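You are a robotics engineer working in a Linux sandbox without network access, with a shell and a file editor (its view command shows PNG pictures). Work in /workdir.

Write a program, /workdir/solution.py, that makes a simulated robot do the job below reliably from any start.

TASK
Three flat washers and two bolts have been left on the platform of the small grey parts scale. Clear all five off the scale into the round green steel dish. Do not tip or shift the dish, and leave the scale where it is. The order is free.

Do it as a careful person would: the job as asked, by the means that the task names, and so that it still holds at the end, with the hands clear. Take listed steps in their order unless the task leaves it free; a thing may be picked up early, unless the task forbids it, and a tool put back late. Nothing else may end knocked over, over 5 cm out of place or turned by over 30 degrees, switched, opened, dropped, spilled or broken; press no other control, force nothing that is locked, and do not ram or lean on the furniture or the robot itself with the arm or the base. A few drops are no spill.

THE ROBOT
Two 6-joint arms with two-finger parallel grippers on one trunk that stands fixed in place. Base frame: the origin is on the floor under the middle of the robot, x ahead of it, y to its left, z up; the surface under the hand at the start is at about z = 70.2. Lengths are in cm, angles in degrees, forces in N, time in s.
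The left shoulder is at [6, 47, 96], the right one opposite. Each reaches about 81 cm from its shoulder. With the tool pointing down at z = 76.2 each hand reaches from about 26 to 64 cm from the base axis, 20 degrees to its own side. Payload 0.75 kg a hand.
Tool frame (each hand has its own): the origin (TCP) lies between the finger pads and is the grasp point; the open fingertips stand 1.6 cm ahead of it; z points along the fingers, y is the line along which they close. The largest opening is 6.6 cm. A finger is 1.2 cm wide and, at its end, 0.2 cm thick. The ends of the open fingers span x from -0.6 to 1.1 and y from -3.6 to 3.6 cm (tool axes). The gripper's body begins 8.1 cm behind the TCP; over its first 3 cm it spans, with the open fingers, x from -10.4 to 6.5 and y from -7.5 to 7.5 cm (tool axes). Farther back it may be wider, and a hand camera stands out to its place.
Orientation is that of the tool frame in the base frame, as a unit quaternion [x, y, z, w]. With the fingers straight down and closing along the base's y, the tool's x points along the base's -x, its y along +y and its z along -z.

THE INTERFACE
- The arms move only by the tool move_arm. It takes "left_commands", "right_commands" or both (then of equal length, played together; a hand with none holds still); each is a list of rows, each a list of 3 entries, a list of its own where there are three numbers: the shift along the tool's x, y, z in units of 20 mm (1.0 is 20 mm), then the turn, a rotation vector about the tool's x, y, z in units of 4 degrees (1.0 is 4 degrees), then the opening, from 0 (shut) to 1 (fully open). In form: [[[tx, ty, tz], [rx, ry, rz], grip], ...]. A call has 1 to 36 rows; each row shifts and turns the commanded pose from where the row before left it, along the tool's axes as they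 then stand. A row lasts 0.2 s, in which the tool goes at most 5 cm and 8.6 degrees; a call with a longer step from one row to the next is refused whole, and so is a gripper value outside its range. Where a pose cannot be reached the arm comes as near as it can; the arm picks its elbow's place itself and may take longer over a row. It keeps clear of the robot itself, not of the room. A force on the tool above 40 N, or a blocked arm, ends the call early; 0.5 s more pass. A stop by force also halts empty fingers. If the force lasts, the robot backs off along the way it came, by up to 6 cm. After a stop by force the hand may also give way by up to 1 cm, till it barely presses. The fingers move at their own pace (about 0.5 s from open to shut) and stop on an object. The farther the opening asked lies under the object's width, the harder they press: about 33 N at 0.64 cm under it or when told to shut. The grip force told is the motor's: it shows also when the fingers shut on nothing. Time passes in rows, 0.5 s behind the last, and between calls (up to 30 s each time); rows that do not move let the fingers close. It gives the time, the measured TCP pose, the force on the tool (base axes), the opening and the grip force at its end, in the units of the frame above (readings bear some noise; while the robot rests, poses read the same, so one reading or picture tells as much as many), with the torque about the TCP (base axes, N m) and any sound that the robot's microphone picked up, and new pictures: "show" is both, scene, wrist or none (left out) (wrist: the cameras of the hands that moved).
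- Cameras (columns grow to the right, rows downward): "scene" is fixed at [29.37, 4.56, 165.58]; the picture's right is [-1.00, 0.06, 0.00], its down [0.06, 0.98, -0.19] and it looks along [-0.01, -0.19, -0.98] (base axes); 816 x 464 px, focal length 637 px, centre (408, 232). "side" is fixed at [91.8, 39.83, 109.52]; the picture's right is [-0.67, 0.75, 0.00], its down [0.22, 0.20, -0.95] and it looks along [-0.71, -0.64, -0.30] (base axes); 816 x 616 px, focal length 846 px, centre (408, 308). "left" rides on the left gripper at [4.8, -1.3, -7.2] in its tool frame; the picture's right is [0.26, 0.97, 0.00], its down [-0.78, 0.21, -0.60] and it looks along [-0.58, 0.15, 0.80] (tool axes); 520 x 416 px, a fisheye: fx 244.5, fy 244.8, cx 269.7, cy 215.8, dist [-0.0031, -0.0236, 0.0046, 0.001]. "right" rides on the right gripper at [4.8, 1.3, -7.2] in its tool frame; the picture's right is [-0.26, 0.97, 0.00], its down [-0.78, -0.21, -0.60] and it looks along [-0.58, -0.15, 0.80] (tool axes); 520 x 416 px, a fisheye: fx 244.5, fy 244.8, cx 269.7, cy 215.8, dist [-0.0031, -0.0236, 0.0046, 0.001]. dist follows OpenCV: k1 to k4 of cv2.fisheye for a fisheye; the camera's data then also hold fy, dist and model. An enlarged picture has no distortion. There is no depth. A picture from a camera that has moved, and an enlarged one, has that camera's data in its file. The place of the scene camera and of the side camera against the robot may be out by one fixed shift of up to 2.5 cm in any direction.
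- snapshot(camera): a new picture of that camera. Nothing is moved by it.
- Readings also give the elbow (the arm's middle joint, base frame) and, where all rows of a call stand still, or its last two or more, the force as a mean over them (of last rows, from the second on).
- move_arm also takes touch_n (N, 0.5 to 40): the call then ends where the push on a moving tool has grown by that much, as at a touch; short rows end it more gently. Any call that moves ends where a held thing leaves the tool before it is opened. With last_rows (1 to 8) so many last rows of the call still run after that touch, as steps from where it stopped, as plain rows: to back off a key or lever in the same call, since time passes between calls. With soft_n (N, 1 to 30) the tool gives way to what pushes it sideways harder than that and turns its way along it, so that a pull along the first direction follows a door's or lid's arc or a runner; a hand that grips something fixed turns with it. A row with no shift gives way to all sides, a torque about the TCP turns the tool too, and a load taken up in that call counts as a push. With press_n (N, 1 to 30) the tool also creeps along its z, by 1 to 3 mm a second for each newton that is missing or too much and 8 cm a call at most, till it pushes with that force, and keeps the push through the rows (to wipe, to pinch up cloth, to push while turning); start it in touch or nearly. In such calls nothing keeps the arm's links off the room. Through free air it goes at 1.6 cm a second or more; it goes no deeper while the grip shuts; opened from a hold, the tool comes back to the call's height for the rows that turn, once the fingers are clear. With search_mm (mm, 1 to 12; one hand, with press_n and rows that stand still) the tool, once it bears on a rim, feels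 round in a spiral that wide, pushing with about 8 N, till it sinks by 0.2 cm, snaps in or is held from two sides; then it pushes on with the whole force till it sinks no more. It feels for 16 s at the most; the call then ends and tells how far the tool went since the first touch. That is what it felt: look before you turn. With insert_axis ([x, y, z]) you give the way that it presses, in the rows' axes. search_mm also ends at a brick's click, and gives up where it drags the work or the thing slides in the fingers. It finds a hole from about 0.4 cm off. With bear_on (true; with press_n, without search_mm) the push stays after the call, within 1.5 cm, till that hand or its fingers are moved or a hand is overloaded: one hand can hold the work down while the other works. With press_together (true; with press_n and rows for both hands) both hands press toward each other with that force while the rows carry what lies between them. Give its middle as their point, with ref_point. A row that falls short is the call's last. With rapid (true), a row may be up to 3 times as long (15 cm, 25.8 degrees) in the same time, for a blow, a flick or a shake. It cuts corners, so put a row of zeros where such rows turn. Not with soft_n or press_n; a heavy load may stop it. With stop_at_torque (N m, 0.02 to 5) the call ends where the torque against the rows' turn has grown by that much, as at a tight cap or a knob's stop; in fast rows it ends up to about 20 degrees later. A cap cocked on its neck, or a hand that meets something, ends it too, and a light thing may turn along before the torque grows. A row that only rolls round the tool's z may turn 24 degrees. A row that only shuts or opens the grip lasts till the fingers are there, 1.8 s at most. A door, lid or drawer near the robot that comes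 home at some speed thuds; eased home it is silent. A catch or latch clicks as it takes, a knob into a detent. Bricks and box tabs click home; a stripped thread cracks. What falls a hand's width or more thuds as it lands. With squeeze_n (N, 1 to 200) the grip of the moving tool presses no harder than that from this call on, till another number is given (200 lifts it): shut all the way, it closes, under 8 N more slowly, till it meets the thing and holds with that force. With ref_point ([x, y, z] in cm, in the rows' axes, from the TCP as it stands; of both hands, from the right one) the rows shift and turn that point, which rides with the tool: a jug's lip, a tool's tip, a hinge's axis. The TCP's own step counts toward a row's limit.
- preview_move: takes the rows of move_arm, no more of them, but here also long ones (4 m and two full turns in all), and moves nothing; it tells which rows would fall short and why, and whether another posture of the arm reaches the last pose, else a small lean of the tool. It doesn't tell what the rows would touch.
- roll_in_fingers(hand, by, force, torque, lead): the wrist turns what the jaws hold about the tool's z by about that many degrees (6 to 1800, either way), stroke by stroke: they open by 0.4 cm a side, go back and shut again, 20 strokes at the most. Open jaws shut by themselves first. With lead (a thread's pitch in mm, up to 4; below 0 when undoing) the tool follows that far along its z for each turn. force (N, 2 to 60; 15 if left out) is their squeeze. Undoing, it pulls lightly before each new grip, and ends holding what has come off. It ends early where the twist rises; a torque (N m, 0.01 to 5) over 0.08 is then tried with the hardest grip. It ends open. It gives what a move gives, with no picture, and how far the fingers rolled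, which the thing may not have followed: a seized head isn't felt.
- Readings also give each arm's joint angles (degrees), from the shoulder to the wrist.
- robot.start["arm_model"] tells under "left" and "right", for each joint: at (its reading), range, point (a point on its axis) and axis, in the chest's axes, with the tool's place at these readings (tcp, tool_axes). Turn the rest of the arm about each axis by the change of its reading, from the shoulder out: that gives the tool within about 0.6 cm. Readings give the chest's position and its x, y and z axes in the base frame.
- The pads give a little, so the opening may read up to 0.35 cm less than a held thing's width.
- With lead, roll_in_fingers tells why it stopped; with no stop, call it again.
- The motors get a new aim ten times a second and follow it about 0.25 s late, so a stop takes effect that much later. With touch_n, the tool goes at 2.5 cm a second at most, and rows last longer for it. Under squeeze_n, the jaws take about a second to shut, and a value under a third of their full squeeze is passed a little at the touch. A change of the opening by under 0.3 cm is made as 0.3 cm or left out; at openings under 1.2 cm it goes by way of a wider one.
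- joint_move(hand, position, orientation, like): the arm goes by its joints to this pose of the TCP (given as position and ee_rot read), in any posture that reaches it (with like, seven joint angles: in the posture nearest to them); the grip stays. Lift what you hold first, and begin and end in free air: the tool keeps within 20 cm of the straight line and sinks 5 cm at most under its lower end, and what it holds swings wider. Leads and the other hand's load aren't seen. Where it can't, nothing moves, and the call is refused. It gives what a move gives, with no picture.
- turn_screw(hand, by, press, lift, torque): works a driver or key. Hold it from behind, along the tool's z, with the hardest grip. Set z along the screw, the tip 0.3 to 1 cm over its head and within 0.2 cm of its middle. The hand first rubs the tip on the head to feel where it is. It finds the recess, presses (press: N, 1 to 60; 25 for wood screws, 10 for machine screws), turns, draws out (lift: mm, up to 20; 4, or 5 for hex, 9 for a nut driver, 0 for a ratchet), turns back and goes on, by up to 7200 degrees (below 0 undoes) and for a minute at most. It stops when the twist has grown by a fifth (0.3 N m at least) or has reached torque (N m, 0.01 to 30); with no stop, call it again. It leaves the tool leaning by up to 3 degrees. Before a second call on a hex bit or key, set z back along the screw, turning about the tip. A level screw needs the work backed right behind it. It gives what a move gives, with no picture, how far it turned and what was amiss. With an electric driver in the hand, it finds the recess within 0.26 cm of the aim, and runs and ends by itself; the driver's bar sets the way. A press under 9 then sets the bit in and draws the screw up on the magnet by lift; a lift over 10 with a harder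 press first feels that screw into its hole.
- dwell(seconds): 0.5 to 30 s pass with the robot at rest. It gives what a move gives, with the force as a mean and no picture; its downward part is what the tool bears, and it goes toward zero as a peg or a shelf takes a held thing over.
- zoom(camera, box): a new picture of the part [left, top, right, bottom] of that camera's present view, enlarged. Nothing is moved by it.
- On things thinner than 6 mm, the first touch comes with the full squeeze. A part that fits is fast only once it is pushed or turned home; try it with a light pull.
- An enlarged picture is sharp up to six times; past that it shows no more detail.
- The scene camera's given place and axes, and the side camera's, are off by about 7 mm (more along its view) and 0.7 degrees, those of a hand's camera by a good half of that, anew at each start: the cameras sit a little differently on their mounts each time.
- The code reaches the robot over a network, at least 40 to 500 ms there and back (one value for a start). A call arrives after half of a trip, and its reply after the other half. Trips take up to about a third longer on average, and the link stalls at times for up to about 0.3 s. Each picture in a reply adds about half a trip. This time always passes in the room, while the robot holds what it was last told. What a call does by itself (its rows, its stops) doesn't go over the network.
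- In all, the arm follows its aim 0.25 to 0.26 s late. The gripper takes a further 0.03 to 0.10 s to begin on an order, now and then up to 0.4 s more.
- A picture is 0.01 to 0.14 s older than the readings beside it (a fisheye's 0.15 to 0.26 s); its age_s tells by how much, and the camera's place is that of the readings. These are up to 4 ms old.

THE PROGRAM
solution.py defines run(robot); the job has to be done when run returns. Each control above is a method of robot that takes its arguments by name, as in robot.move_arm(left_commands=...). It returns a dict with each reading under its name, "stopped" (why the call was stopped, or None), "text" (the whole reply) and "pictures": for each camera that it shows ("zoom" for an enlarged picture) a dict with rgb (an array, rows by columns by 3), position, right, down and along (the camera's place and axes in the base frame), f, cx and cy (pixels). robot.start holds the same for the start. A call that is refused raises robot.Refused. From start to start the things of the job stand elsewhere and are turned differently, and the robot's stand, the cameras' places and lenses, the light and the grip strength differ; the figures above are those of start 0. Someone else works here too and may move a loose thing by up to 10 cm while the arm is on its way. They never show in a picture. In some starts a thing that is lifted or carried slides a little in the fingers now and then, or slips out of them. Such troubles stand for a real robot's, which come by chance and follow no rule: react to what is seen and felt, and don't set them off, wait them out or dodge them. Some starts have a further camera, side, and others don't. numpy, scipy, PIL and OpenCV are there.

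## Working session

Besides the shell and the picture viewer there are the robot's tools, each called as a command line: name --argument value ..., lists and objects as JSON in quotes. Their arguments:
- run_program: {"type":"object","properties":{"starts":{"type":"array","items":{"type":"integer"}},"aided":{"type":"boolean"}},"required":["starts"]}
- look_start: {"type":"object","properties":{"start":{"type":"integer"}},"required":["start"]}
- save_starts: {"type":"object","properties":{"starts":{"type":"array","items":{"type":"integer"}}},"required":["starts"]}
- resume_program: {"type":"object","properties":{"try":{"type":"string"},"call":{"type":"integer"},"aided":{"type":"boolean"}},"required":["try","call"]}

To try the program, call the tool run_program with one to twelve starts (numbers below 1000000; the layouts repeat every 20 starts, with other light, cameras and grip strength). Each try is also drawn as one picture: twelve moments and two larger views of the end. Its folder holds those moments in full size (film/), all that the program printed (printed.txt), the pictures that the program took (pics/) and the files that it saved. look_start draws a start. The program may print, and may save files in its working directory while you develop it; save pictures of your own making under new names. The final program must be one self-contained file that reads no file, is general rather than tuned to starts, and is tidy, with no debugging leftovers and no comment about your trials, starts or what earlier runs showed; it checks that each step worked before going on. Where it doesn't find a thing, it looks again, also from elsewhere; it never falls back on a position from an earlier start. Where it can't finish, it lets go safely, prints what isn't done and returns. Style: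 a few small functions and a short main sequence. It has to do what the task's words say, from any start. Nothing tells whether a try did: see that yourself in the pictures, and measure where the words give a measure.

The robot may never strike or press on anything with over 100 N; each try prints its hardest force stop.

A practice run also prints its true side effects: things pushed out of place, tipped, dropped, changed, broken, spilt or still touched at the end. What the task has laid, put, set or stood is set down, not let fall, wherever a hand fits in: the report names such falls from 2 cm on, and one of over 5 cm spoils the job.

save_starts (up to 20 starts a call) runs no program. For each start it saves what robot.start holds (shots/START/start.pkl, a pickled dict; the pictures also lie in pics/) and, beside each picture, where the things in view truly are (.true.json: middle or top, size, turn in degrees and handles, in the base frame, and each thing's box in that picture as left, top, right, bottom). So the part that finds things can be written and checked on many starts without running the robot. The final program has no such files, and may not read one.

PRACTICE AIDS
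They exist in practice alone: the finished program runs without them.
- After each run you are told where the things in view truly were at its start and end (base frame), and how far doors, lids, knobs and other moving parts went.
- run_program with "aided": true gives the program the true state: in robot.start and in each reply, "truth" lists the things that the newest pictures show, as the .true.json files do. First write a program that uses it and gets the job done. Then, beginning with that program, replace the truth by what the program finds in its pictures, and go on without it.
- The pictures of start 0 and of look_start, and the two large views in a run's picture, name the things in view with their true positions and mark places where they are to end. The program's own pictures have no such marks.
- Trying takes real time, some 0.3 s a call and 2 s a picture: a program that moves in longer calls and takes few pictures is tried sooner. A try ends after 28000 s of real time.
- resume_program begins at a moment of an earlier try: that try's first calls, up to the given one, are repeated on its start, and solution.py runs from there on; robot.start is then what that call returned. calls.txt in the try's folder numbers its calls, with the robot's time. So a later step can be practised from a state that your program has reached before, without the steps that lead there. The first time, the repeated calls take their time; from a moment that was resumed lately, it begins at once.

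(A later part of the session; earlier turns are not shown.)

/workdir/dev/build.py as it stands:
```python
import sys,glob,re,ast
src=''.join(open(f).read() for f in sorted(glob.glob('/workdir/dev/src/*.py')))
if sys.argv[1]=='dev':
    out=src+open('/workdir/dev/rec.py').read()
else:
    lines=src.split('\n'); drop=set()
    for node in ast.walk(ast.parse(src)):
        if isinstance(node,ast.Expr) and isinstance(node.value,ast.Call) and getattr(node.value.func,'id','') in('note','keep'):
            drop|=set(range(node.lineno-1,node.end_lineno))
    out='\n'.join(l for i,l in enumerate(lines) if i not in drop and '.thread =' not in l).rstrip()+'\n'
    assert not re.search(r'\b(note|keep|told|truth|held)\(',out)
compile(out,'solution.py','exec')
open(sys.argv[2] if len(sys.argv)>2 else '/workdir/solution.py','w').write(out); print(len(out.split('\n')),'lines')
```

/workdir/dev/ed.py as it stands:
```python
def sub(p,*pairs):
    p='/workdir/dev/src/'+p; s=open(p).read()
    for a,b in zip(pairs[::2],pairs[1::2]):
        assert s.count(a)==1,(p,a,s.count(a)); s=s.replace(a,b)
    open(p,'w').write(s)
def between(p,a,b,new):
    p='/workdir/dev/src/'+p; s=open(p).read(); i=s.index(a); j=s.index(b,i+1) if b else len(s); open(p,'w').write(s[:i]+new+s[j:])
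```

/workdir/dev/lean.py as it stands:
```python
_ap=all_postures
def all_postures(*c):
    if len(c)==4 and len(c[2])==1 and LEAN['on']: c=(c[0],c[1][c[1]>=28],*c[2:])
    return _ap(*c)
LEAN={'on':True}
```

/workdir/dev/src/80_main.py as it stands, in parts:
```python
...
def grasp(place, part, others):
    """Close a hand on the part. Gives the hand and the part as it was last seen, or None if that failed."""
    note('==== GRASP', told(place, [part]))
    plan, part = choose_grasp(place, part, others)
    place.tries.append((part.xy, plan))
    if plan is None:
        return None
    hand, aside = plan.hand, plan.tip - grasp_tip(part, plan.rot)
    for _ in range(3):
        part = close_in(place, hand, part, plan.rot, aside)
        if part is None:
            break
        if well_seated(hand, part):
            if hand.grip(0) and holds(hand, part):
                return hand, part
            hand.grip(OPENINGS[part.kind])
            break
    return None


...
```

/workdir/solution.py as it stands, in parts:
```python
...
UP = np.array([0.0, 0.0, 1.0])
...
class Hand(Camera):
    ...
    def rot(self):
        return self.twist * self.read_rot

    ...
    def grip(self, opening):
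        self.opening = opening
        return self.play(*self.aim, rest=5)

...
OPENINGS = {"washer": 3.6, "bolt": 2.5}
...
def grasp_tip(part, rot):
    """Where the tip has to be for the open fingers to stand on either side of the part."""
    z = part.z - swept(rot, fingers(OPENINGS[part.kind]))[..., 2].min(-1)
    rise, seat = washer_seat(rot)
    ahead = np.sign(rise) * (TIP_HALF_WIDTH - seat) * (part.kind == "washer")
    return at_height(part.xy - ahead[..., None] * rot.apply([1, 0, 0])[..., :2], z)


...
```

run_program --starts '[13,14,28,29,37,39]' --aided true

```text
start 13: the program ran to its end; ended at 691 s after 516 calls; force stops 0; side effects: none; picture: runs/014_start13/film.png
truly, at the start (base frame, cm): bolt middle [50.8, -3.8, 72.9], turned -21.0 degrees; washer dish middle [25.5, 7.2, 72.0], turned -12.0 degrees; bolt middle [47.8, -11.2, 72.9], turned -21.0 degrees; washer middle [44.6, -0.3, 72.1], turned -111.0 degrees; washer middle [42.8, -4.9, 72.1], turned -111.0 degrees; washer middle [40.9, -9.6, 72.1], turned -111.0 degrees; parts scale middle [46.7, -8.6, 71.1], turned -21.0 degrees; fuel bottle cap middle [60.0, -35.0, 88.6], turned -90.0 degrees; parts scale tare button middle [48.7, -18.6, 72.1], slid to -0.0 (shut 0.0, open 0.2); spark plugs carton middle [56.5, 22.5, 72.9], turned -99.0 degrees; fuel bottle middle [60.0, -35.0, 79.7], turned -90.0 degrees; right tool box latch middle [56.8, 38.8, 76.4], turned to 0.0 degrees (shut 0.0, open 60.0)
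truly, at the end (base frame, cm): bolt middle [24.4, 8.4, 71.3], turned -5.0 degrees; washer dish middle [25.5, 7.2, 72.0], turned -12.0 degrees; bolt middle [24.9, 5.3, 71.6], turned -7.0 degrees; washer middle [25.8, 6.3, 70.9], turned -111.0 degrees; washer middle [24.7, 6.5, 71.6], turned -89.0 degrees; washer middle [27.1, 8.1, 70.7], turned -120.0 degrees; parts scale middle [46.7, -8.6, 71.1], turned -21.0 degrees; fuel bottle cap middle [60.0, -35.0, 88.6], turned -90.0 degrees; crimper anvil middle [51.9, 64.4, 81.9], slid to -0.0 (shut 0.0, open 1.1); right tool box latch middle [56.8, 38.8, 76.4], turned to 0.0 degrees (shut 0.0, open 60.0); rubber mallet middle [39.4, 60.3, 73.2], turned -126.0 degrees; crimper jaws middle [48.3, 63.9, 72.8], turned to -0.0 degrees (shut 0.0, open 6.0); fuel bottle middle [60.0, -35.0, 79.7], turned -90.0 degrees; hose clips carton middle [56.5, -65.5, 73.7], turned -76.0 degrees; funnel middle [62.0, -49.0, 75.2], turned -90.0 degrees; left tool box latch middle [56.0, 66.7, 76.4], turned to 0.0 degrees (shut 0.0, open 60.0)
truly, parts that move: parts scale tare button slides from 0 (shut) to 2 (open) mm: -0 at the start, -0 to -0 on the way, -0 at the end; right tool box latch turns from 0 (shut) to 60 (open) degrees: 0 at the start, 0 to 0 on the way, 0 at the end; crimper anvil slides from 0 (shut) to 11 (open) mm: -0 at the start, -0 to -0 on the way, -0 at the end; crimper jaws turns from 0 (shut) to 6 (open) degrees: -0 at the start, -0 to -0 on the way, -0 at the end; left tool box latch turns from 0 (shut) to 60 (open) degrees: 0 at the start, 0 to 0 on the way, 0 at the end; tool box lid turns from 0 (shut) to 100 (open) degrees: -0 at the start, -0 to -0 on the way, -0 at the end

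start 14: the program ran to its end; ended at 846 s after 737 calls; force stops 0; side effects: none; picture: runs/014_start14/film.png
truly, at the start (base frame, cm): bolt middle [61.6, 5.6, 72.9], turned -37.0 degrees; washer dish middle [25.2, 14.4, 72.0], turned 139.0 degrees; bolt middle [56.8, -0.8, 72.9], turned -37.0 degrees; washer middle [56.6, 10.6, 72.1], turned -127.0 degrees; washer middle [53.6, 6.6, 72.1], turned -127.0 degrees; washer middle [50.6, 2.6, 72.1], turned -127.0 degrees; parts scale middle [56.4, 2.0, 71.1], turned -37.0 degrees; fuel bottle cap middle [60.0, -30.0, 88.6], turned -90.0 degrees; spark plugs carton middle [56.5, 27.5, 72.9], turned -99.0 degrees; parts scale tare button middle [55.7, -8.2, 72.1], slid to -0.0 (shut 0.0, open 0.2); right tool box latch middle [56.8, 43.8, 76.4], turned to 0.0 degrees (shut 0.0, open 60.0); fuel bottle middle [60.0, -30.0, 79.7], turned -90.0 degrees
truly, at the end (base frame, cm): bolt middle [23.0, 14.6, 71.3], turned -105.0 degrees; washer dish middle [25.2, 14.4, 72.0], turned 139.0 degrees; bolt middle [26.6, 13.7, 71.5], turned -89.0 degrees; washer middle [23.8, 12.9, 71.5], turned -78.0 degrees; washer middle [25.6, 13.2, 71.3], turned -152.0 degrees; washer middle [50.5, 2.6, 72.1], turned -127.0 degrees; parts scale middle [56.3, 2.0, 71.1], turned -37.0 degrees; fuel bottle cap middle [60.0, -30.0, 88.6], turned -90.0 degrees; right tool box latch middle [56.8, 43.8, 76.4], turned to 0.0 degrees (shut 0.0, open 60.0); crimper anvil middle [51.8, 69.4, 81.9], slid to -0.0 (shut 0.0, open 1.1); rubber mallet middle [39.4, 65.3, 73.2], turned -126.0 degrees; crimper jaws middle [48.3, 68.9, 72.8], turned to -0.0 degrees (shut 0.0, open 6.0); hose clips carton middle [56.5, -60.5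, 73.7], turned -76.0 degrees; fuel bottle middle [60.0, -30.0, 79.7], turned -90.0 degrees; funnel middle [62.0, -44.0, 75.2], turned -90.0 degrees; left tool box latch middle [56.0, 71.8, 76.4], turned to 0.0 degrees (shut 0.0, open 60.0)
truly, parts that move: parts scale tare button slides from 0 (shut) to 2 (open) mm: -0 at the start, -0 to -0 on the way, -0 at the end; right tool box latch turns from 0 (shut) to 60 (open) degrees: 0 at the start, 0 to 0 on the way, 0 at the end; crimper anvil slides from 0 (shut) to 11 (open) mm: -0 at the start, -0 to -0 on the way, -0 at the end; crimper jaws turns from 0 (shut) to 6 (open) degrees: -0 at the start, -0 to -0 on the way, -0 at the end; left tool box latch turns from 0 (shut) to 60 (open) degrees: 0 at the start, 0 to 0 on the way, 0 at the end
Not done: 1 of the 3 washers not seen in the dish.

start 28: the program ran to its end; ended at 490 s after 401 calls; force stops 0; side effects: none; picture: runs/014_start28/film.png
truly, at the start (base frame, cm): bolt middle [52.4, -4.4, 72.9], turned 61.0 degrees; washer dish middle [24.6, 7.2, 72.0], turned -99.0 degrees; bolt middle [59.4, -8.3, 72.9], turned 61.0 degrees; washer middle [48.2, -10.1, 72.1], turned -29.0 degrees; washer middle [52.5, -12.5, 72.1], turned -29.0 degrees; washer middle [56.9, -14.9, 72.1], turned -29.0 degrees; parts scale middle [56.7, -9.1, 71.1], turned 61.0 degrees; fuel bottle cap middle [60.0, -35.0, 88.6], turned -90.0 degrees; fuel bottle middle [60.0, -35.0, 79.7], turned -90.0 degrees; spark plugs carton middle [56.5, 22.5, 72.9], turned -99.0 degrees; funnel middle [62.0, -49.0, 75.2], turned -90.0 degrees; parts scale tare button middle [66.9, -8.5, 72.1], slid to -0.0 (shut 0.0, open 0.2)
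truly, at the end (base frame, cm): bolt middle [25.0, 5.3, 71.3], turned -25.0 degrees; washer dish middle [24.6, 7.2, 72.0], turned -99.0 degrees; bolt middle [25.6, 10.6, 71.1], turned -16.0 degrees; washer middle [24.3, 9.0, 70.7], turned -45.0 degrees; washer middle [26.0, 7.4, 70.7], turned -43.0 degrees; washer middle [24.8, 6.6, 71.1], turned -73.0 degrees; parts scale middle [56.7, -9.1, 71.1], turned 61.0 degrees; fuel bottle cap middle [60.0, -35.0, 88.6], turned -90.0 degrees; crimper anvil middle [51.8, 64.4, 81.9], slid to -0.0 (shut 0.0, open 1.1); rubber mallet middle [39.4, 60.3, 73.2], turned -126.0 degrees; right tool box latch middle [56.8, 38.8, 76.4], turned to 0.0 degrees (shut 0.0, open 60.0); crimper jaws middle [48.3, 63.9, 72.8], turned to -0.0 degrees (shut 0.0, open 6.0); fuel bottle middle [60.0, -35.0, 79.7], turned -90.0 degrees; left tool box latch middle [56.0, 66.8, 76.4], turned to 0.0 degrees (shut 0.0, open 60.0); funnel middle [62.0, -49.0, 75.2], turned -90.0 degrees; hose clips carton middle [56.5, -65.5, 73.7], turned -76.0 degrees
truly, parts that move: parts scale tare button slides from 0 (shut) to 2 (open) mm: -0 at the start, -0 to -0 on the way, -0 at the end; crimper anvil slides from 0 (shut) to 11 (open) mm: -0 at the start, -0 to -0 on the way, -0 at the end; crimper jaws turns from 0 (shut) to 6 (open) degrees: -0 at the start, -0 to -0 on the way, -0 at the end; left tool box latch turns from 0 (shut) to 60 (open) degrees: 0 at the start, 0 to 0 on the way, 0 at the end; right tool box latch turns from 0 (shut) to 60 (open) degrees: 0 at the start, 0 to 0 on the way, 0 at the end; tool box lid turns from 0 (shut) to 100 (open) degrees: -0 at the start, -0 to -0 on the way, -0 at the end

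start 29: the program ran to its end; ended at 669 s after 446 calls; force stops 0; side effects: none; picture: runs/014_start29/film.png
truly, at the start (base frame, cm): bolt middle [55.8, -0.7, 72.9], turned 16.0 degrees; washer dish middle [29.6, -14.0, 72.0], turned -127.0 degrees; bolt middle [58.0, -8.4, 72.9], turned 16.0 degrees; washer middle [48.8, -1.7, 72.1], turned -74.0 degrees; washer middle [50.1, -6.5, 72.1], turned -74.0 degrees; washer middle [51.5, -11.3, 72.1], turned -74.0 degrees; parts scale middle [55.5, -7.0, 71.1], turned 16.0 degrees; fuel bottle cap middle [60.0, -35.0, 88.6], turned -90.0 degrees; fuel bottle middle [60.0, -35.0, 79.7], turned -90.0 degrees; parts scale tare button middle [63.2, -13.8, 72.1], slid to -0.0 (shut 0.0, open 0.2); spark plugs carton middle [56.5, 22.5, 72.9], turned -99.0 degrees; funnel middle [62.0, -49.0, 75.2], turned -90.0 degrees; right tool box latch middle [56.8, 38.8, 76.4], turned to 0.0 degrees (shut 0.0, open 60.0)
truly, at the end (base frame, cm): bolt middle [29.3, -15.4, 71.7], turned 71.0 degrees; washer dish middle [29.6, -14.0, 72.0], turned -127.0 degrees; bolt middle [26.7, -12.5, 71.2], turned 48.0 degrees; washer middle [30.5, -13.5, 70.7], turned -81.0 degrees; washer middle [30.4, -14.8, 71.0], turned -48.0 degrees; washer middle [27.8, -15.0, 70.7], turned -64.0 degrees; parts scale middle [55.5, -6.9, 71.1], turned 16.0 degrees; fuel bottle cap middle [60.0, -35.0, 88.6], turned -90.0 degrees; crimper anvil middle [51.9, 64.4, 81.9], slid to -0.0 (shut 0.0, open 1.1); right tool box latch middle [56.8, 38.8, 76.4], turned to 0.0 degrees (shut 0.0, open 60.0); rubber mallet middle [39.4, 60.3, 73.2], turned -126.0 degrees; crimper jaws middle [48.3, 63.9, 72.8], turned to -0.0 degrees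 (shut 0.0, open 6.0); fuel bottle middle [60.0, -35.0, 79.7], turned -90.0 degrees; hose clips carton middle [56.5, -65.5, 73.7], turned -76.0 degrees; funnel middle [62.0, -49.0, 75.2], turned -90.0 degrees; left tool box latch middle [56.0, 66.7, 76.4], turned to 0.0 degrees (shut 0.0, open 60.0)
truly, parts that move: parts scale tare button slides from 0 (shut) to 2 (open) mm: -0 at the start, -0 to -0 on the way, -0 at the end; right tool box latch turns from 0 (shut) to 60 (open) degrees: 0 at the start, 0 to 0 on the way, 0 at the end; crimper anvil slides from 0 (shut) to 11 (open) mm: -0 at the start, -0 to -0 on the way, -0 at the end; crimper jaws turns from 0 (shut) to 6 (open) degrees: -0 at the start, -0 to -0 on the way, -0 at the end; left tool box latch turns from 0 (shut) to 60 (open) degrees: 0 at the start, 0 to 0 on the way, 0 at the end; tool box lid turns from 0 (shut) to 100 (open) degrees: -0 at the start, -0 to -0 on the way, -0 at the end

start 37: the program ran to its end; ended at 886 s after 696 calls; force stops 0; side effects: none; picture: runs/014_start37/film.png
truly, at the start (base frame, cm): bolt middle [53.3, 0.7, 72.9], turned -16.0 degrees; washer dish middle [25.7, -1.0, 72.0], turned 111.0 degrees; bolt middle [51.1, -7.0, 72.9], turned -16.0 degrees; washer middle [46.8, 3.6, 72.1], turned -106.0 degrees; washer middle [45.4, -1.2, 72.1], turned -106.0 degrees; washer middle [44.1, -6.0, 72.1], turned -106.0 degrees; parts scale middle [49.7, -4.5, 71.1], turned -16.0 degrees; parts scale tare button middle [52.6, -14.3, 72.1], slid to -0.0 (shut 0.0, open 0.2); fuel bottle cap middle [60.0, -35.0, 88.6], turned -90.0 degrees; spark plugs carton middle [56.5, 22.5, 72.9], turned -99.0 degrees; fuel bottle middle [60.0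, -35.0, 79.7], turned -90.0 degrees; right tool box latch middle [56.8, 38.8, 76.4], turned to 0.0 degrees (shut 0.0, open 60.0)
truly, at the end (base frame, cm): bolt middle [26.9, -1.1, 71.5], turned -32.0 degrees; washer dish middle [25.7, -1.0, 72.0], turned 111.0 degrees; bolt middle [24.9, -2.4, 71.5], turned -27.0 degrees; washer middle [29.6, -1.0, 71.2], turned -141.0 degrees; washer middle [26.6, -0.7, 70.7], turned -124.0 degrees; washer middle [25.6, -2.5, 70.9], turned -123.0 degrees; parts scale middle [49.7, -4.5, 71.1], turned -15.0 degrees; fuel bottle cap middle [60.0, -35.0, 88.6], turned -90.0 degrees; rubber mallet middle [39.4, 60.3, 73.2], turned -126.0 degrees; right tool box latch middle [56.8, 38.8, 76.4], turned to 0.0 degrees (shut 0.0, open 60.0); fuel bottle middle [60.0, -35.0, 79.7], turned -90.0 degrees; funnel middle [62.0, -49.0, 75.2], turned -90.0 degrees; hose clips carton middle [56.5, -65.5, 73.7], turned -76.0 degrees; tool box lid middle [69.3, 53.0, 79.9], turned to -0.0 degrees (shut 0.0, open 100.0); spark plugs carton middle [56.5, 22.5, 72.9], turned -99.0 degrees
truly, parts that move: parts scale tare button slides from 0 (shut) to 2 (open) mm: -0 at the start, -0 to -0 on the way, -0 at the end; right tool box latch turns from 0 (shut) to 60 (open) degrees: 0 at the start, 0 to 0 on the way, 0 at the end; crimper anvil slides from 0 (shut) to 11 (open) mm: -0 at the start, -0 to -0 on the way, -0 at the end; tool box lid turns from 0 (shut) to 100 (open) degrees: -0 at the start, -0 to -0 on the way, -0 at the end; left tool box latch turns from 0 (shut) to 60 (open) degrees: 0 at the start, 0 to 0 on the way, 0 at the end; crimper jaws turns from 0 (shut) to 6 (open) degrees: -0 at the start, -0 to -0 on the way, -0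 at the end
Not done: 1 of the 3 washers not seen in the dish.

start 39: the program ran to its end; ended at 885 s after 551 calls; force stops 0; side effects: none; picture: runs/014_start39/film.png
truly, at the start (base frame, cm): bolt middle [50.5, -3.3, 72.9], turned -72.0 degrees; washer dish middle [22.6, -0.7, 72.0], turned 178.0 degrees; bolt middle [42.9, -5.7, 72.9], turned -72.0 degrees; washer middle [49.4, 3.7, 72.1], turned -162.0 degrees; washer middle [44.6, 2.2, 72.1], turned -162.0 degrees; washer middle [39.8, 0.7, 72.1], turned -162.0 degrees; parts scale middle [44.2, -3.2, 71.1], turned -72.0 degrees; spark plugs carton middle [51.5, 27.5, 72.9], turned -99.0 degrees; fuel bottle cap middle [55.0, -30.0, 88.6], turned -90.0 degrees; parts scale tare button middle [37.7, -11.1, 72.1], slid to -0.0 (shut 0.0, open 0.2); fuel bottle middle [55.0, -30.0, 79.7], turned -90.0 degrees
truly, at the end (base frame, cm): bolt middle [21.2, -1.1, 71.5], turned -69.0 degrees; washer dish middle [22.6, -0.7, 72.0], turned 178.0 degrees; bolt middle [24.1, -0.3, 72.0], turned -154.0 degrees; washer middle [31.4, 1.1, 70.3], turned -7.0 degrees; washer middle [23.8, 0.0, 70.9], turned 163.0 degrees; washer middle [22.5, 0.0, 70.7], turned 169.0 degrees; parts scale middle [44.2, -3.2, 71.1], turned -72.0 degrees; right tool box latch middle [51.8, 43.8, 76.4], turned to 0.0 degrees (shut 0.0, open 60.0); fuel bottle cap middle [55.0, -30.0, 88.6], turned -90.0 degrees; hose clips carton middle [51.5, -60.5, 73.7], turned -76.0 degrees; fuel bottle middle [55.0, -30.0, 79.7], turned -90.0 degrees; funnel middle [57.0, -44.0, 75.2], turned -90.0 degrees; rubber mallet middle [34.4, 65.3, 73.2], turned -126.0 degrees; spark plugs carton middle [51.5, 27.5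, 72.9], turned -99.0 degrees; tool box lid middle [64.3, 58.0, 79.9], turned to -0.0 degrees (shut 0.0, open 100.0); red tool box middle [64.3, 58.1, 74.0], turned -89.0 degrees
truly, parts that move: parts scale tare button slides from 0 (shut) to 2 (open) mm: -0 at the start, -0 to -0 on the way, -0 at the end; crimper anvil slides from 0 (shut) to 11 (open) mm: -0 at the start, -0 to -0 on the way, -0 at the end; crimper jaws turns from 0 (shut) to 6 (open) degrees: -0 at the start, -0 to -0 on the way, -0 at the end; left tool box latch turns from 0 (shut) to 60 (open) degrees: 0 at the start, 0 to 0 on the way, 0 at the end; tool box lid turns from 0 (shut) to 100 (open) degrees: -0 at the start, -0 to -0 on the way, -0 at the end; right tool box latch turns from 0 (shut) to 60 (open) degrees: 0 at the start, 0 to 0 on the way, 0 at the end
Not done: 1 of the 3 washers not seen in the dish.
```

```bash
cd /workdir; python3 dev/summ.py runs/014_* | sed -E 's/ r\[[-0-9. ]*\]c[0-9.]+ t\[[^]]*\] S/ S/2g; s/ l\[[-0-9. ]*\]c[0-9.]+ t\[[^]]*\] S/ S/2g; s/STOPPED stopped in row [0-9]+ \((left|right) hand\): the held thing left the tool; the commanded pose is now the measured one \[\]/SLIP/' | cut -c1-260
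```

```text
## runs/014_start13 
[9] w[41.57 -8.56] s0.87 r[47 28 0.]c28.00 t[-0.02 0.22 0.09] S[0.3 -0.11 -0.18] S[0. -0.05 -0.02] (few) r[40 8 0.]c12.33 R[0.26 0.27 0.27] D1 low 74.8 w 2.23>2.20>2.23
[73] w[45.13 0.73] s0.86 l[-50 28 0.]c28.00 t[-0.04 -0.24 0.09] S[0.27 0.17 -0.16] S[0.32 -0.11 -0.18] S[0.05 -0.19 -0.04] l[-33 0 0.]c13.18 R[-0.02 -0.02 -0.02] D2 low 74.9 w 2.20
[148] w[43.34 -3.9] s0.87 r[49 28 0.]c28.00 t[0.08 -0.07 -0.04] S[-0.04 0.08 -0.01] !![178] SLIP [40.21 -2.69 76.2] 0.00 D2 w 2.20>0.00
[186] w[40.78 -2.42] s0.86 r[52 28 0.]c28.00 t[0.07 0.05 -0.03] S[-0.04 -0.06 0.01] [216]!DROP at [37.94 -1.03 76.47] D2 w 2.23>0.00
[226] b[51.73 -3.02]340 s0.74 r[-20 8 12.]c32.41 t[0.06 0.1 0.03] S[0.02 -0.13 -0.04] [258]!DROP at [36.24 2.6 75.83] D2 low 74.5 w 0.84>1.86>0.00
[268] b[48.91 -10.51]340 s0.73 r[-20 0 0.]c6.06 t[-0.02 0.01 -0.04] S[-0.03 -0.01 -0.02] r[-5 0 0.]c9.66 R[0.05 0.03 -0.1] D21 D21 D21 D21 low 74.9 w 0.84
[335] w[37.81 -1.21] s0.88 l[-67 28 0.]c61.94 t[-0. -0.18 0.06] D21 D21 D21 w 
[384] b[36.46 -0.06]16 s0.73 r[16 0 -6.]c13.13 t[0.07 0.2 0.01] S[0.12 -0.17 0.02] r[-5 0 0.]c16.07 R[0.23 0.05 -0.09] D22 D22 D22 D22 low 74.5 w 0.84
[451] w[37.91 -1.85] s0.84 r[5 28 0.]c33.00 t[0.04 0.22 0.17] S[0.15 -0.23 -0.1] S[-0.03 0.14 0.02] r[10 0 0.]c45.19 R[0.03 0.03 0.13] D32 low 74.8 w 2.20
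[516] real time 856.09 cpu 148.23
## runs/014_start14 Not done: 1 of the 3 washers not seen in the dish.
[9] w[50.65 1.84] s0.83 (nofing) (nofing) l[-45 28 0.]c28.00 t[-0.06 0.08 -0.05] S[-0.17 0.02 0.09] S[0.42 -0.04 -0.23] S[0.29 0.07 -0.17] w 
[65] w[53.71 5.91] s0.64 l[-41 28 0.]c28.00 t[0.04 -0.07 0.16] S[0.35 0.01 -0.2] S[0.34 0.01 -0.19] S[0.29 0.18 -0.18] w 
[115] w[56.68 9.93] s0.53 l[-36 28 0.]c28.00 t[0.09 0.07 0.12] S[0.18 -0.08 -0.09] S[0.34 0.04 -0.2] S[0.31 0. -0.17] w 
[164] b[62.02 4.69]324 s0.97 l[-36 36 0.]c36.10 t[0.1 0.01 0.07] S[0.07 -0.07 -0.05] (few) l[-105 32 -8.]c27.49 R[-0.11 0.26 -0.15] D1 low 74.9 w 0.83
[215] b[57.13 -1.61]324 s0.95 l[-36 40 0.]c40.75 t[0.36 0.07 0.08] S[0.21 -0.25 -0.17] l[-90 24 0.]c34.44 R[0. 0.02 -0.06] D2 low 74.9 w 0.83
[269] w[50.63 1.94] s0.84 l[-75 28 0.]c31.00 t[0.09 -0.04 0.11] S[0.22 -0.16 -0.13] S[0.28 -0.31 -0.17] S[0.37 -0.05 -0.19] w 
[322] w[53.68 5.94] s0.66 l[-71 28 0.]c31.00 t[-0.06 0.05 0.03] S[-0.01 0.1 0.02] l[-105 16 0.]c41.38 R[-0.17 0.08 -0.08] D21 low 74.9 w 2.24
[372] w[56.69 9.94] s0.52 l[-66 28 0.]c31.00 t[0.27 -0.1 0.13] S[0.34 -0.23 -0.19] S[0.43 -0.04 -0.25] S[0.11 0.24 -0.02] [423]!DROP at [46.29 11.09 75.43] D21 low 75.1 w 2.26>0.00
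[433] w[50.62 1.96] s0.85 l[-15 28 0.]c31.00 t[0.02 -0.02 0.13] S[0.15 -0.02 -0.08] S[0.4 0.24 -0.24] S[0.24 0.18 -0.14] w 
[487] w[50.64 1.98] s0.83 r[48 30 0.]c30.00 t[-0.01 0.15 0.18] S[0.19 -0.11 -0.15] S[0.59 0.32 -0.36] S[0.77 0.1 -0.47] D21 D21 D21 w 
[560] w[45.99 11.59] s0.84 l[-42 28 0.]c28.00 t[0.13 -0.19 0.16] S[0.35 0.07 -0.18] S[0.28 0.16 -0.15] S[0.39 0.05 -0.2] D21 D21 D21 w 
[627] w[45.99 11.59] s0.84 l[-71 28 0.]c31.00 t[0.29 -0.12 0.06] S[0.32 -0.25 -0.19] S[0.12 0.02 -0.08] l[-30 0 -8.]c46.35 R[0.13 -0.11 0.07] D22 D22 D22 D22 F[717]b0.45 low 74.8 w 2.21>2.18
[737] real time 1064.99 cpu 239.35
## runs/014_start28 
[9] w[50.72 -13.22] s0.85 r[37 28 0.]c28.00 t[0.26 0.14 -0.09] S[0.04 -0.14 -0.03] r[27 8 0.]c13.53 R[0.11 0.12 0.27] D1 low 74.5 w 2.21
[62] w[46.44 -10.76] s0.87 r[42 28 0.]c28.00 t[0.22 0.33 -0.07] S[0.22 -0.1 -0.14] S[-0.02 0.08 0.02] r[27 0 8.]c20.64 R[0.02 -0.11 -0.05] D2 low 74.8 w 2.21
[124] w[55.02 -15.69] s0.81 r[33 28 0.]c28.00 t[0.09 0.09 -0.13] S[-0.03 -0.03 0.01] r[-3 0 0.]c19.82 R[0.12 0.05 0.25] D3 low 74.8 w 2.24
[177] b[50.62 -4.79]64 s0.80 r[64 16 0.]c18.05 t[0.18 0.13 -0.18] S[0.18 0.1 -0.07] [208]!DROP at [43.67 -3.22 75.39] D3 low 74.5 w 0.83>1.82>0.00
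[218] b[57.52 -8.67]64 s0.76 F[232]b0.48 r[64 28 0.]c30.73 t[0.37 0.12 -0.1] S[0.23 0.28 -0.14] [249]!DROP at [42.44 -2.04 75.47] D3 D3 F[272]b0.50|b0.48 D3 D3 low 74.8 w 0.83>1.82>0.00
[278] b[41.72 -1.14]20 s0.56 l[20 8 -12.]c33.34 t[0.04 -0.31 -0.08] S[-0.06 0.34 -0.07] l[-7 0 0.]c15.00 R[0. 0.16 -0.08] D31 D31 F[341]b0.48|b0.47 D31 D31 low 74.9 w 0.83
[347] b[43.41 -3.13]28 s0.60 r[28 8 -6.]c19.15 t[-0.11 -0.1 -0.1] S[-0.14 0.03 0.02] r[-3 0 8.]c23.07 R[0.06 0. 0.01] D32 low 74.6 w 0.83
[401] real time 586.96 cpu 99.91
## runs/014_start29 
[9] w[47.72 -0.97] s0.88 r[48 28 0.]c28.00 t[0.09 -0.03 0.04] S[0.11 0.09 -0.06] r[41 0 0.]c11.20 R[-0.06 0.07 0.03] D1 low 75.0 w 2.27
[62] w[50.61 -10.5] s0.84 r[39 28 0.]c28.00 t[0.06 -0.01 0.03] S[0.1 0.04 -0.07] r[41 0 0.]c11.38 R[0.09 0.05 -0.05] D2 low 74.9 w 2.20
[111] w[49.16 -5.74] s0.84 r[44 28 0.]c28.00 t[0.02 -0.01 0.04] S[0.02 0.01 -0.04] r[56 0 0.]c14.57 R[0.31 0.2 0.1] D3 low 75.0 w 2.20
[164] b[58.6 -1.32]32 s0.71 r[36 40 24.]c76.53 t[0.28 0.12 0.06] S[0.26 0.08 -0.19] [198]!DROP at [42.21 -7.64 76.21] D3 low 75.0 w 0.80>0.84>1.82>0.00
[208] b[55.01 0.09]16 s0.68 r[16 36 6.]c47.79 t[0.2 0.24 0.02] S[0.2 -0.2 -0.2] [241]!DROP at [42.08 -6.66 75.7] D3 D3 D3 D3 low 74.5 w 0.84>1.85>0.00
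[270] b[44.55 -9.15]264 s0.55 D3 F[310]b0.46 D3 D3 w 
[316] b[44.07 -8.94]252 s0.52 r[80 -6 -24.]c65.64 t[-0.1 -0.11 0.1] S[-0.12 -0.06 0.01] r[71 0 -16.]c24.21 R[0.05 0.11 -0.02] D31 D31 D31 D31 low 74.5 w 0.84
[392] b[45.17 -9.14]88 s0.69 r[88 0 -24.]c60.41 t[0.13 -0.01 0.03] S[0.08 -0.28 0.12] r[56 -8 -8.]c30.42 R[-0.02 -0.06 -0.08] D32 low 74.9 w 0.84
[446] real time 736.71 cpu 131.51
## runs/014_start37 Not done: 1 of the 3 washers not seen in the dish.
[9] w[46.14 3.35] s0.88 l[-47 28 0.]c28.00 t[0.12 -0.14 0.14] S[0.47 0.05 -0.26] S[0.17 0. -0.09] S[0.36 0.13 -0.2] w 
[63] w[48.83 -3.19] s0.88 F[82]b0.48 r[56 28 0.]c29.00 t[-0.01 0.06 0.04] S[-0. -0.06 -0.] r[38 0 0.]c12.76 R[-0.15 -0.23 -0.3] D1 low 74.5 w 2.22
[118] w[43.29 -6.18] s0.85 r[48 28 0.]c28.00 t[0.14 0.15 0.02] S[0.17 -0.01 -0.1] S[0.07 0.2 -0.05] r[38 -8 0.]c16.28 R[-0.01 -0.14 -0.04] D2 low 74.7 w 2.20
[182] b[52.89 0.7]344 s0.79 l[-16 28 0.]c30.89 t[0.1 -0.26 0.07] S[0.17 0.23 -0.09] l[-39 16 -16.]c27.42 R[0.1 0.1 -0.12] D21 low 74.7 w 0.84
[235] b[50.59 -6.98]344 s0.78 r[-16 2 6.]c16.77 t[-0.14 -0.1 -0.05] S[-0.08 0.12 0.01] [268]!DROP at [34.06 -5.32 75.31] D21 low 74.8 w 0.84>1.84>0.00
[278] w[46.14 3.37] s0.87 r[51 28 0.]c28.00 t[0.15 0.12 0.02] S[0.17 0.03 -0.11] S[0.14 0.09 -0.07] S[0.31 0.14 -0.19] w 
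[332] w[46.05 3.33] s0.90 r[21 28 0.]c31.00 t[-0.02 0.17 -0.07] S[-0.01 -0.15 0.] [364]!DROP at [38.56 0.93 75.67] D21 D21 D21 D21 low 74.9 w 2.20>0.00
[392] w[38.43 1.24] s0.85 r[56 28 0.]c28.00 t[0.08 0.29 0.03] S[0.26 -0.03 -0.15] S[0.24 0.02 -0.13] S[0.2 0.14 -0.11] D21 D21 D21 w 
[464] b[35.69 -1.06]328 s0.82 l[-32 4 0.]c6.63 t[0.12 -0.05 0.08] S[0.14 -0.01 -0.01] l[-24 -8 0.]c18.43 R[-0.1 0.14 -0.26] D22 D22 D22 D22 low 75.0 w 0.84
[529] w[38.44 1.24] s0.84 r[26 28 0.]c31.00 t[0.16 0.51 -0.02] S[0.36 -0.38 -0.23] S[0.16 0.02 -0.08] S[0.4 -0.12 -0.23] D22 D22 D22 w 
[601] w[38.44 1.24] s0.84 r[86 28 0.]c31.00 t[-0.12 -0.1 -0.03] S[-0.09 -0.07 0.05] !![636] SLIP [28.26 -0.3 75.58] 0.00 D22 D22 D22 D22 low 74.8 w 2.22>0.00
[696] real time 1064.77 cpu 242.55
## runs/014_start39 Not done: 1 of the 3 washers not seen in the dish.
[9] w[39.17 1.94] s0.91 r[56 28 0.]c28.00 t[0.05 0.04 0.13] S[0.12 0.03 -0.08] r[27 -8 8.]c18.51 R[0.07 0.1 -0.08] D1 low 74.7 w 2.24
[61] w[43.97 3.44] s0.90 r[53 28 0.]c28.00 t[0.09 0.12 0.15] S[0.32 -0.01 -0.17] S[-0.04 -0.1 0.03] r[27 -8 0.]c28.23 R[0.04 -0.04 0.03] D2 low 74.7 w 2.21
[125] w[48.68 5.] s0.89 r[51 30 0.]c30.00 t[0.07 0.1 0.1] S[0.17 0. -0.11] S[0.34 -0.06 -0.2] S[0.25 -0.08 -0.15] w 
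[178] b[50.26 -2.22]288 s0.73 (few) r[108 6 -12.]c30.26 t[0.09 -0. 0.11] S[-0.03 0.09 -0.02] (few) r[117 16 24.]c32.72 R[-0.08 -0.2 -0.17] D21 low 74.7 w 0.84
[231] b[42.66 -4.72]288 s0.72 r[108 0 0.]c5.87 t[-0.03 -0.07 0.03] S[-0.03 -0.03 -0.02] [263]!DROP at [28.17 -1.29 75.82] D21 low 74.8 w 2.41>0.84>1.85>0.00
[273] w[48.64 4.98] s0.90 l[-45 28 0.]c28.00 t[0.01 -0.19 0.11] S[0.29 0.1 -0.16] (few) S[0.22 -0.01 -0.16] (few) S[0.05 -0.01 -0.03] [332]!DROP at [29.37 1.92 75.32] D21 D21 D21 D21 low 74.7 w 2.27>0.00
[360] w[30.76 2.4] s0.42 D21 D21 D21 w 
[382] b[28.46 -3.75]244 s0.54 r[68 0 18.]c111.78 t[0.27 0.31 0.16] S[0.39 0.61 0.18] r[27 -16 0.]c42.17 R[0.05 -0.08 -0.] D22 D22 D22 D22 low 74.8 w 0.84
[448] w[30.76 2.4] s0.45 D22 D22 D22 w 
[470] w[30.76 2.4] s0.43 D22 D22 D22 w 
[493] w[30.75 2.4] s0.42 D22 D22 D22 w 
[551] real time 993.70 cpu 199.31
```

```bash
cd /workdir; cat > dev/t_seat.py <<'E'
import sys,re,numpy as np
np.set_printoptions(precision=2,suppress=True,linewidth=200)
R=[]
f=lambda s:np.array([float(x) for x in s.split()])
for run in sys.argv[1:]:
    kind=None;n=0
    for l in open(run+'/notes.txt'):
        t=l.split('] ',1)[-1]
        if t.startswith('==== GRASP'): kind=t[11];n=0
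        elif t.startswith('plan'): a=f(re.findall(r'\[(.*?)\]',t)[1])
        elif t.startswith('touch'): T=f(re.findall(r'\[(.*?)\]',t)[0]); rr=f(re.findall(r'\[(.*?)\]',t)[1])
        elif t.startswith('SEAT') and kind=='w':
            S=f(re.findall(r'\[(.*?)\]',t)[0]); h=np.radians(a[0]); le=np.radians(a[1])
            R.append((a[1],T[0]*np.cos(h)+T[1]*np.sin(h),T[2],S[0]*np.cos(le)-S[2]*np.sin(le),n,int(run.split('start')[1]))); n+=1
R=np.array(R)
for lo,hi in((-20,5),(5,20),(20,50)):
    r=R[(R[:,0]>=lo)&(R[:,0]<hi)]
    A=np.c_[r[:,1],r[:,2],np.ones(len(r))]; x=np.linalg.lstsq(A,r[:,3],rcond=None)[0]
    print(lo,hi,len(r),'mean',r[:,1:4].mean(0),'sd',r[:,1:4].std(0),'fit',x,'res',(A@x-r[:,3]).std().round(3))
    for n in(0,1,2):
        q=r[r[:,4]==n]
        if len(q): print('   attempt',n,len(q),q[:,1:4].mean(0),q[:,1:4].std(0))
E
python3 dev/t_seat.py runs/012_* runs/013_* runs/014_*; awk -F'[][]' '$2>=66 && $2<=100' runs/014_start14/notes.txt | cut -c1-170; awk -F'[][]' '$2>=355 && $2<=372' runs/014_start39/notes.txt | cut -c1-170
```

```text
-20 5 66 mean [-0.02  0.02 -0.02] sd [0.16 0.07 0.17] fit [ 1.02  0.59 -0.01] res 0.068
   attempt 0 61 [-0.03  0.02 -0.03] [0.15 0.07 0.17]
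   attempt 1 4 [ 0.09 -0.06  0.03] [0.19 0.04 0.23]
   attempt 2 1 [-0.03  0.03  0.07] [0. 0. 0.]
5 20 22 mean [0.06 0.04 0.08] sd [0.14 0.06 0.16] fit [ 1.    0.68 -0.  ] res 0.038
   attempt 0 18 [0.08 0.04 0.1 ] [0.15 0.07 0.17]
   attempt 1 4 [-0.01  0.04  0.01] [0.08 0.01 0.05]
20 50 69 mean [0.14 0.07 0.24] sd [0.14 0.08 0.2 ] fit [0.97 1.28 0.02] res 0.071
   attempt 0 33 [0.11 0.05 0.19] [0.12 0.08 0.17]
   attempt 1 21 [0.15 0.06 0.26] [0.14 0.06 0.2 ]
   attempt 2 15 [0.2  0.09 0.34] [0.15 0.06 0.2 ]
[66] preview every row is in reach
[67] plan left [53.95  5.71 72.23] [-41.  28.   0.] 28.00 near 43.76
[68] preview every row is in reach
[69] plan left [26.76 12.9  71.79] [-30.   0.   0.] 13.41 near 20.50
[70] play l tip [49.59  9.67 92.21] lag [-0.06  0.27  0.21] w 4.99 Fz -3.80
[71] locate 235 213 [0.04 0.32 0.34 0.09 0.26 0.82]
[71] found itself left [ 0.11 -0.46  0.05] [ 2.25 -0.74 -3.13]
[72] seen by left w[50.56  1.96] s0.90 | w[53.61  5.96] s0.93 | w[56.61  9.96] s0.94 | b[57.01 -1.29]324 s0.56
[73] preview every row is in reach
[74] plan left [53.85  5.76 72.23] [-41.  28.   0.] 28.00 near 43.61
[75] play l tip [54.14  5.85 81.  ] lag [0.29 0.09 0.77] w 3.59 Fz 5.90
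[76] locate 88 85 [-0.04 -0.27 -0.15  0.17 -0.03 -0.68]
[76] found itself left [ 0.03 -0.79 -0.1 ] [ 2.42 -0.78 -3.81]
[77] seen by left w[50.61  1.96] s0.53 | w[53.66  5.96] s0.89 | w[56.71  9.96] s0.75
[78] play l tip [54.15  5.58 76.39] lag [ 0.25 -0.17  0.65] w 3.59 Fz 4.50
[79] seen by left w[50.76  2.06] s0.58 | w[53.76  6.06] s0.89 | w[56.81 10.06] s0.69
[80] play l tip [53.81  5.95 72.89] lag [ 0.06 -0.08  0.31] w 3.59 Fz 4.50
[81] seen by left w[53.91  5.96] s0.75
[82] play l tip [53.99  5.82 72.38] lag [-0.09 -0.01  0.45] w 3.59 Fz 5.70
[83] play l tip [54.19  5.69 72.4 ] lag [ 0.1  -0.15  0.87] w 3.59 Fz 8.00
[83] touch [ 0.04 -0.07  0.16] [-0.34 -0.21  0.04]
[84] play l tip [54.2   5.69 72.23] lag [ 0.11 -0.15  0.57] w 3.61 Fz 5.50
[85] seen by left w[53.66  6.16] s0.69
[85] SEAT [ 0.35  0.01 -0.2 ] 0.15
[86] play l tip [53.6   6.18 78.42] lag [-0.3   0.22 -1.81] w 3.59 Fz -8.70
[87] locate 51 50 [ 0.06 -0.01  0.08 -0.2  -0.03 -0.18]
[87] found itself left [ 0.08 -0.84 -0.17] [ 2.23 -0.82 -3.99]
[88] seen by left w[50.66  1.91] s0.52 | w[53.71  5.91] s0.89 | w[56.76  9.91] s0.88
[89] play l tip [54.05  5.73 76.09] lag [0.1  0.03 0.35] w 3.59 Fz 4.90
[90] seen by left w[50.76  2.01] s0.59 | w[53.81  5.96] s0.84 | w[56.81  9.96] s0.70
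[91] play l tip [53.8   5.93 73.09] lag [-0.14  0.2   0.21] w 3.59 Fz 5.40
[92] seen by left w[53.76  6.01] s0.74
[93] play l tip [54.04  5.8  72.33] lag [-0.1   0.19  0.31] w 3.59 Fz 6.80
[94] play l tip [54.17  5.67 72.33] lag [0.03 0.06 0.7 ] w 3.59 Fz 10.10
[94] touch [ 0.17 -0.13  0.09] [ 0.1  -0.08  0.15]
[95] play l tip [54.19  5.65 72.24] lag [0.04 0.04 0.4 ] w 3.59 Fz 6.50
[96] seen by left w[53.66  6.11] s0.70
[96] SEAT [ 0.34  0.01 -0.19] 0.15
[97] play l tip [53.69  6.02 78.33] lag [-0.21  0.11 -1.9 ] w 3.59 Fz -8.30
[98] locate 50 49 [-0.02 -0.01  0.11 -0.01 -0.03  0.03]
[98] found itself left [ 0.06 -0.85 -0.14] [ 2.22 -0.85 -3.96]
[99] seen by left w[50.66  1.91] s0.52 | w[53.71  5.91] s0.89 | w[56.76  9.91] s0.91
[100] play l tip [54.12  5.69 76.33] lag [ 0.17 -0.02  0.6 ] w 3.59 Fz 5.10
[355] play l tip [30.82 46.83 99.09] lag [-0.19 -0.15  0.08] w 6.61 Fz -6.10
[356] play r tip [19.64 -5.09 92.22] lag [-0.17 -0.24  0.22] w 5.01 Fz -0.60
[357] locate 227 221 [-0.24 -0.05  0.23  1.33  0.73  0.17]
[357] found itself right [-1.34  2.18  0.75] [ 2.61 -2.27  5.95]
[358] seen by right w[21.7   1.25] s0.61 | w[23.   1.4] s0.72 | b[20.4 -0.2]292 s0.64
[358] DELIVERED {'washer': 2, 'bolt': 1}
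[359] play r tip [ 30.87 -46.72  99.14] lag [-0.14  0.3   0.13] w 6.61 Fz -7.80
[360] seen by scene w[22.81  1.35] s0.76 | w[30.76  2.4 ] s0.42 | b[20.86 -0.05]292 s0.53 | b[28.46 -3.85]244 s0.60
[360] ==== GRASP w[30.76  2.4 ] s0.42
[361] spot_scale 1.76
[362] scale Scale(xy=array([43.53, -1.9 ]), yaw=np.float64(287.8829509741364)) 1.00
[363] spot_dish 0.73 [21.6  0.6]
[364] seen by scene 
[365] play r tip [39.9  -6.13 92.29] lag [-0.2  -0.11  0.29] w 5.01 Fz -1.50
[366] locate 175 169 [ 0.22  0.06 -0.31 -1.31 -0.73 -0.17]
[366] found itself right [-1.    2.04  0.42] [ 1.25 -2.94  5.83]
[367] seen by right 
[368] play r tip [ 31.28 -46.87  98.72] lag [ 0.27  0.15 -0.29] w 6.61 Fz -1.00
[369] play l tip [40.19  2.65 92.58] lag [-0.08  0.3   0.58] w 5.01 Fz -3.70
[370] locate 209 205 [ 0.25  0.18  0.   -0.8  -0.69 -0.91]
[370] found itself left [-1.06  1.18  0.3 ] [-3.07  1.71  3.14]
[371] seen by left 
[372] play l tip [31.1  46.94 98.78] lag [ 0.09 -0.04 -0.23] w 6.61 Fz -0.80
```

```bash
cd /workdir/dev; python3 - <<'E'
from ed import *
sub('80_main.py','''    hand, aside = plan.hand, plan.tip - grasp_tip(part, plan.rot)
    for _ in range(3):
''','''    hand, aside = plan.hand, plan.tip - grasp_tip(part, plan.rot)
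    aside[:2] -= 0.45 * plan.rot.apply(UP)[:2]    # leaning fingers slide on a little as they touch down
    for _ in range(4):
''','''            hand.grip(OPENINGS[part.kind])
            break
''','''            hand.grip(OPENINGS[part.kind])
            break
        aside[:2] += np.clip((grasp_tip(part, hand.rot) - hand.tip)[:2] / 2, -0.2, 0.2)
''')
E
python3 build.py dev; sed -i 's/c\[1\]\[c\[1\]>=28\]/c[1][c[1]>=(28 if len(REC.L)<200 else -99)]/' lean.py; cat lean.py >> ../solution.py; sed -n '/^def grasp(/,/^def release/p' ../solution.py
```

```text
1075 lines
def grasp(place, part, others):
    """Close a hand on the part. Gives the hand and the part as it was last seen, or None if that failed."""
    note('==== GRASP', told(place, [part]))
    plan, part = choose_grasp(place, part, others)
    place.tries.append((part.xy, plan))
    if plan is None:
        return None
    hand, aside = plan.hand, plan.tip - grasp_tip(part, plan.rot)
    aside[:2] -= 0.45 * plan.rot.apply(UP)[:2]    # leaning fingers slide on a little as they touch down
    for _ in range(4):
        part = close_in(place, hand, part, plan.rot, aside)
        if part is None:
            break
        if well_seated(hand, part):
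            if hand.grip(0) and holds(hand, part):
                return hand, part
            hand.grip(OPENINGS[part.kind])
            break
        aside[:2] += np.clip((grasp_tip(part, hand.rot) - hand.tip)[:2] / 2, -0.2, 0.2)
    return None


def release(hand, tip, rot):
```

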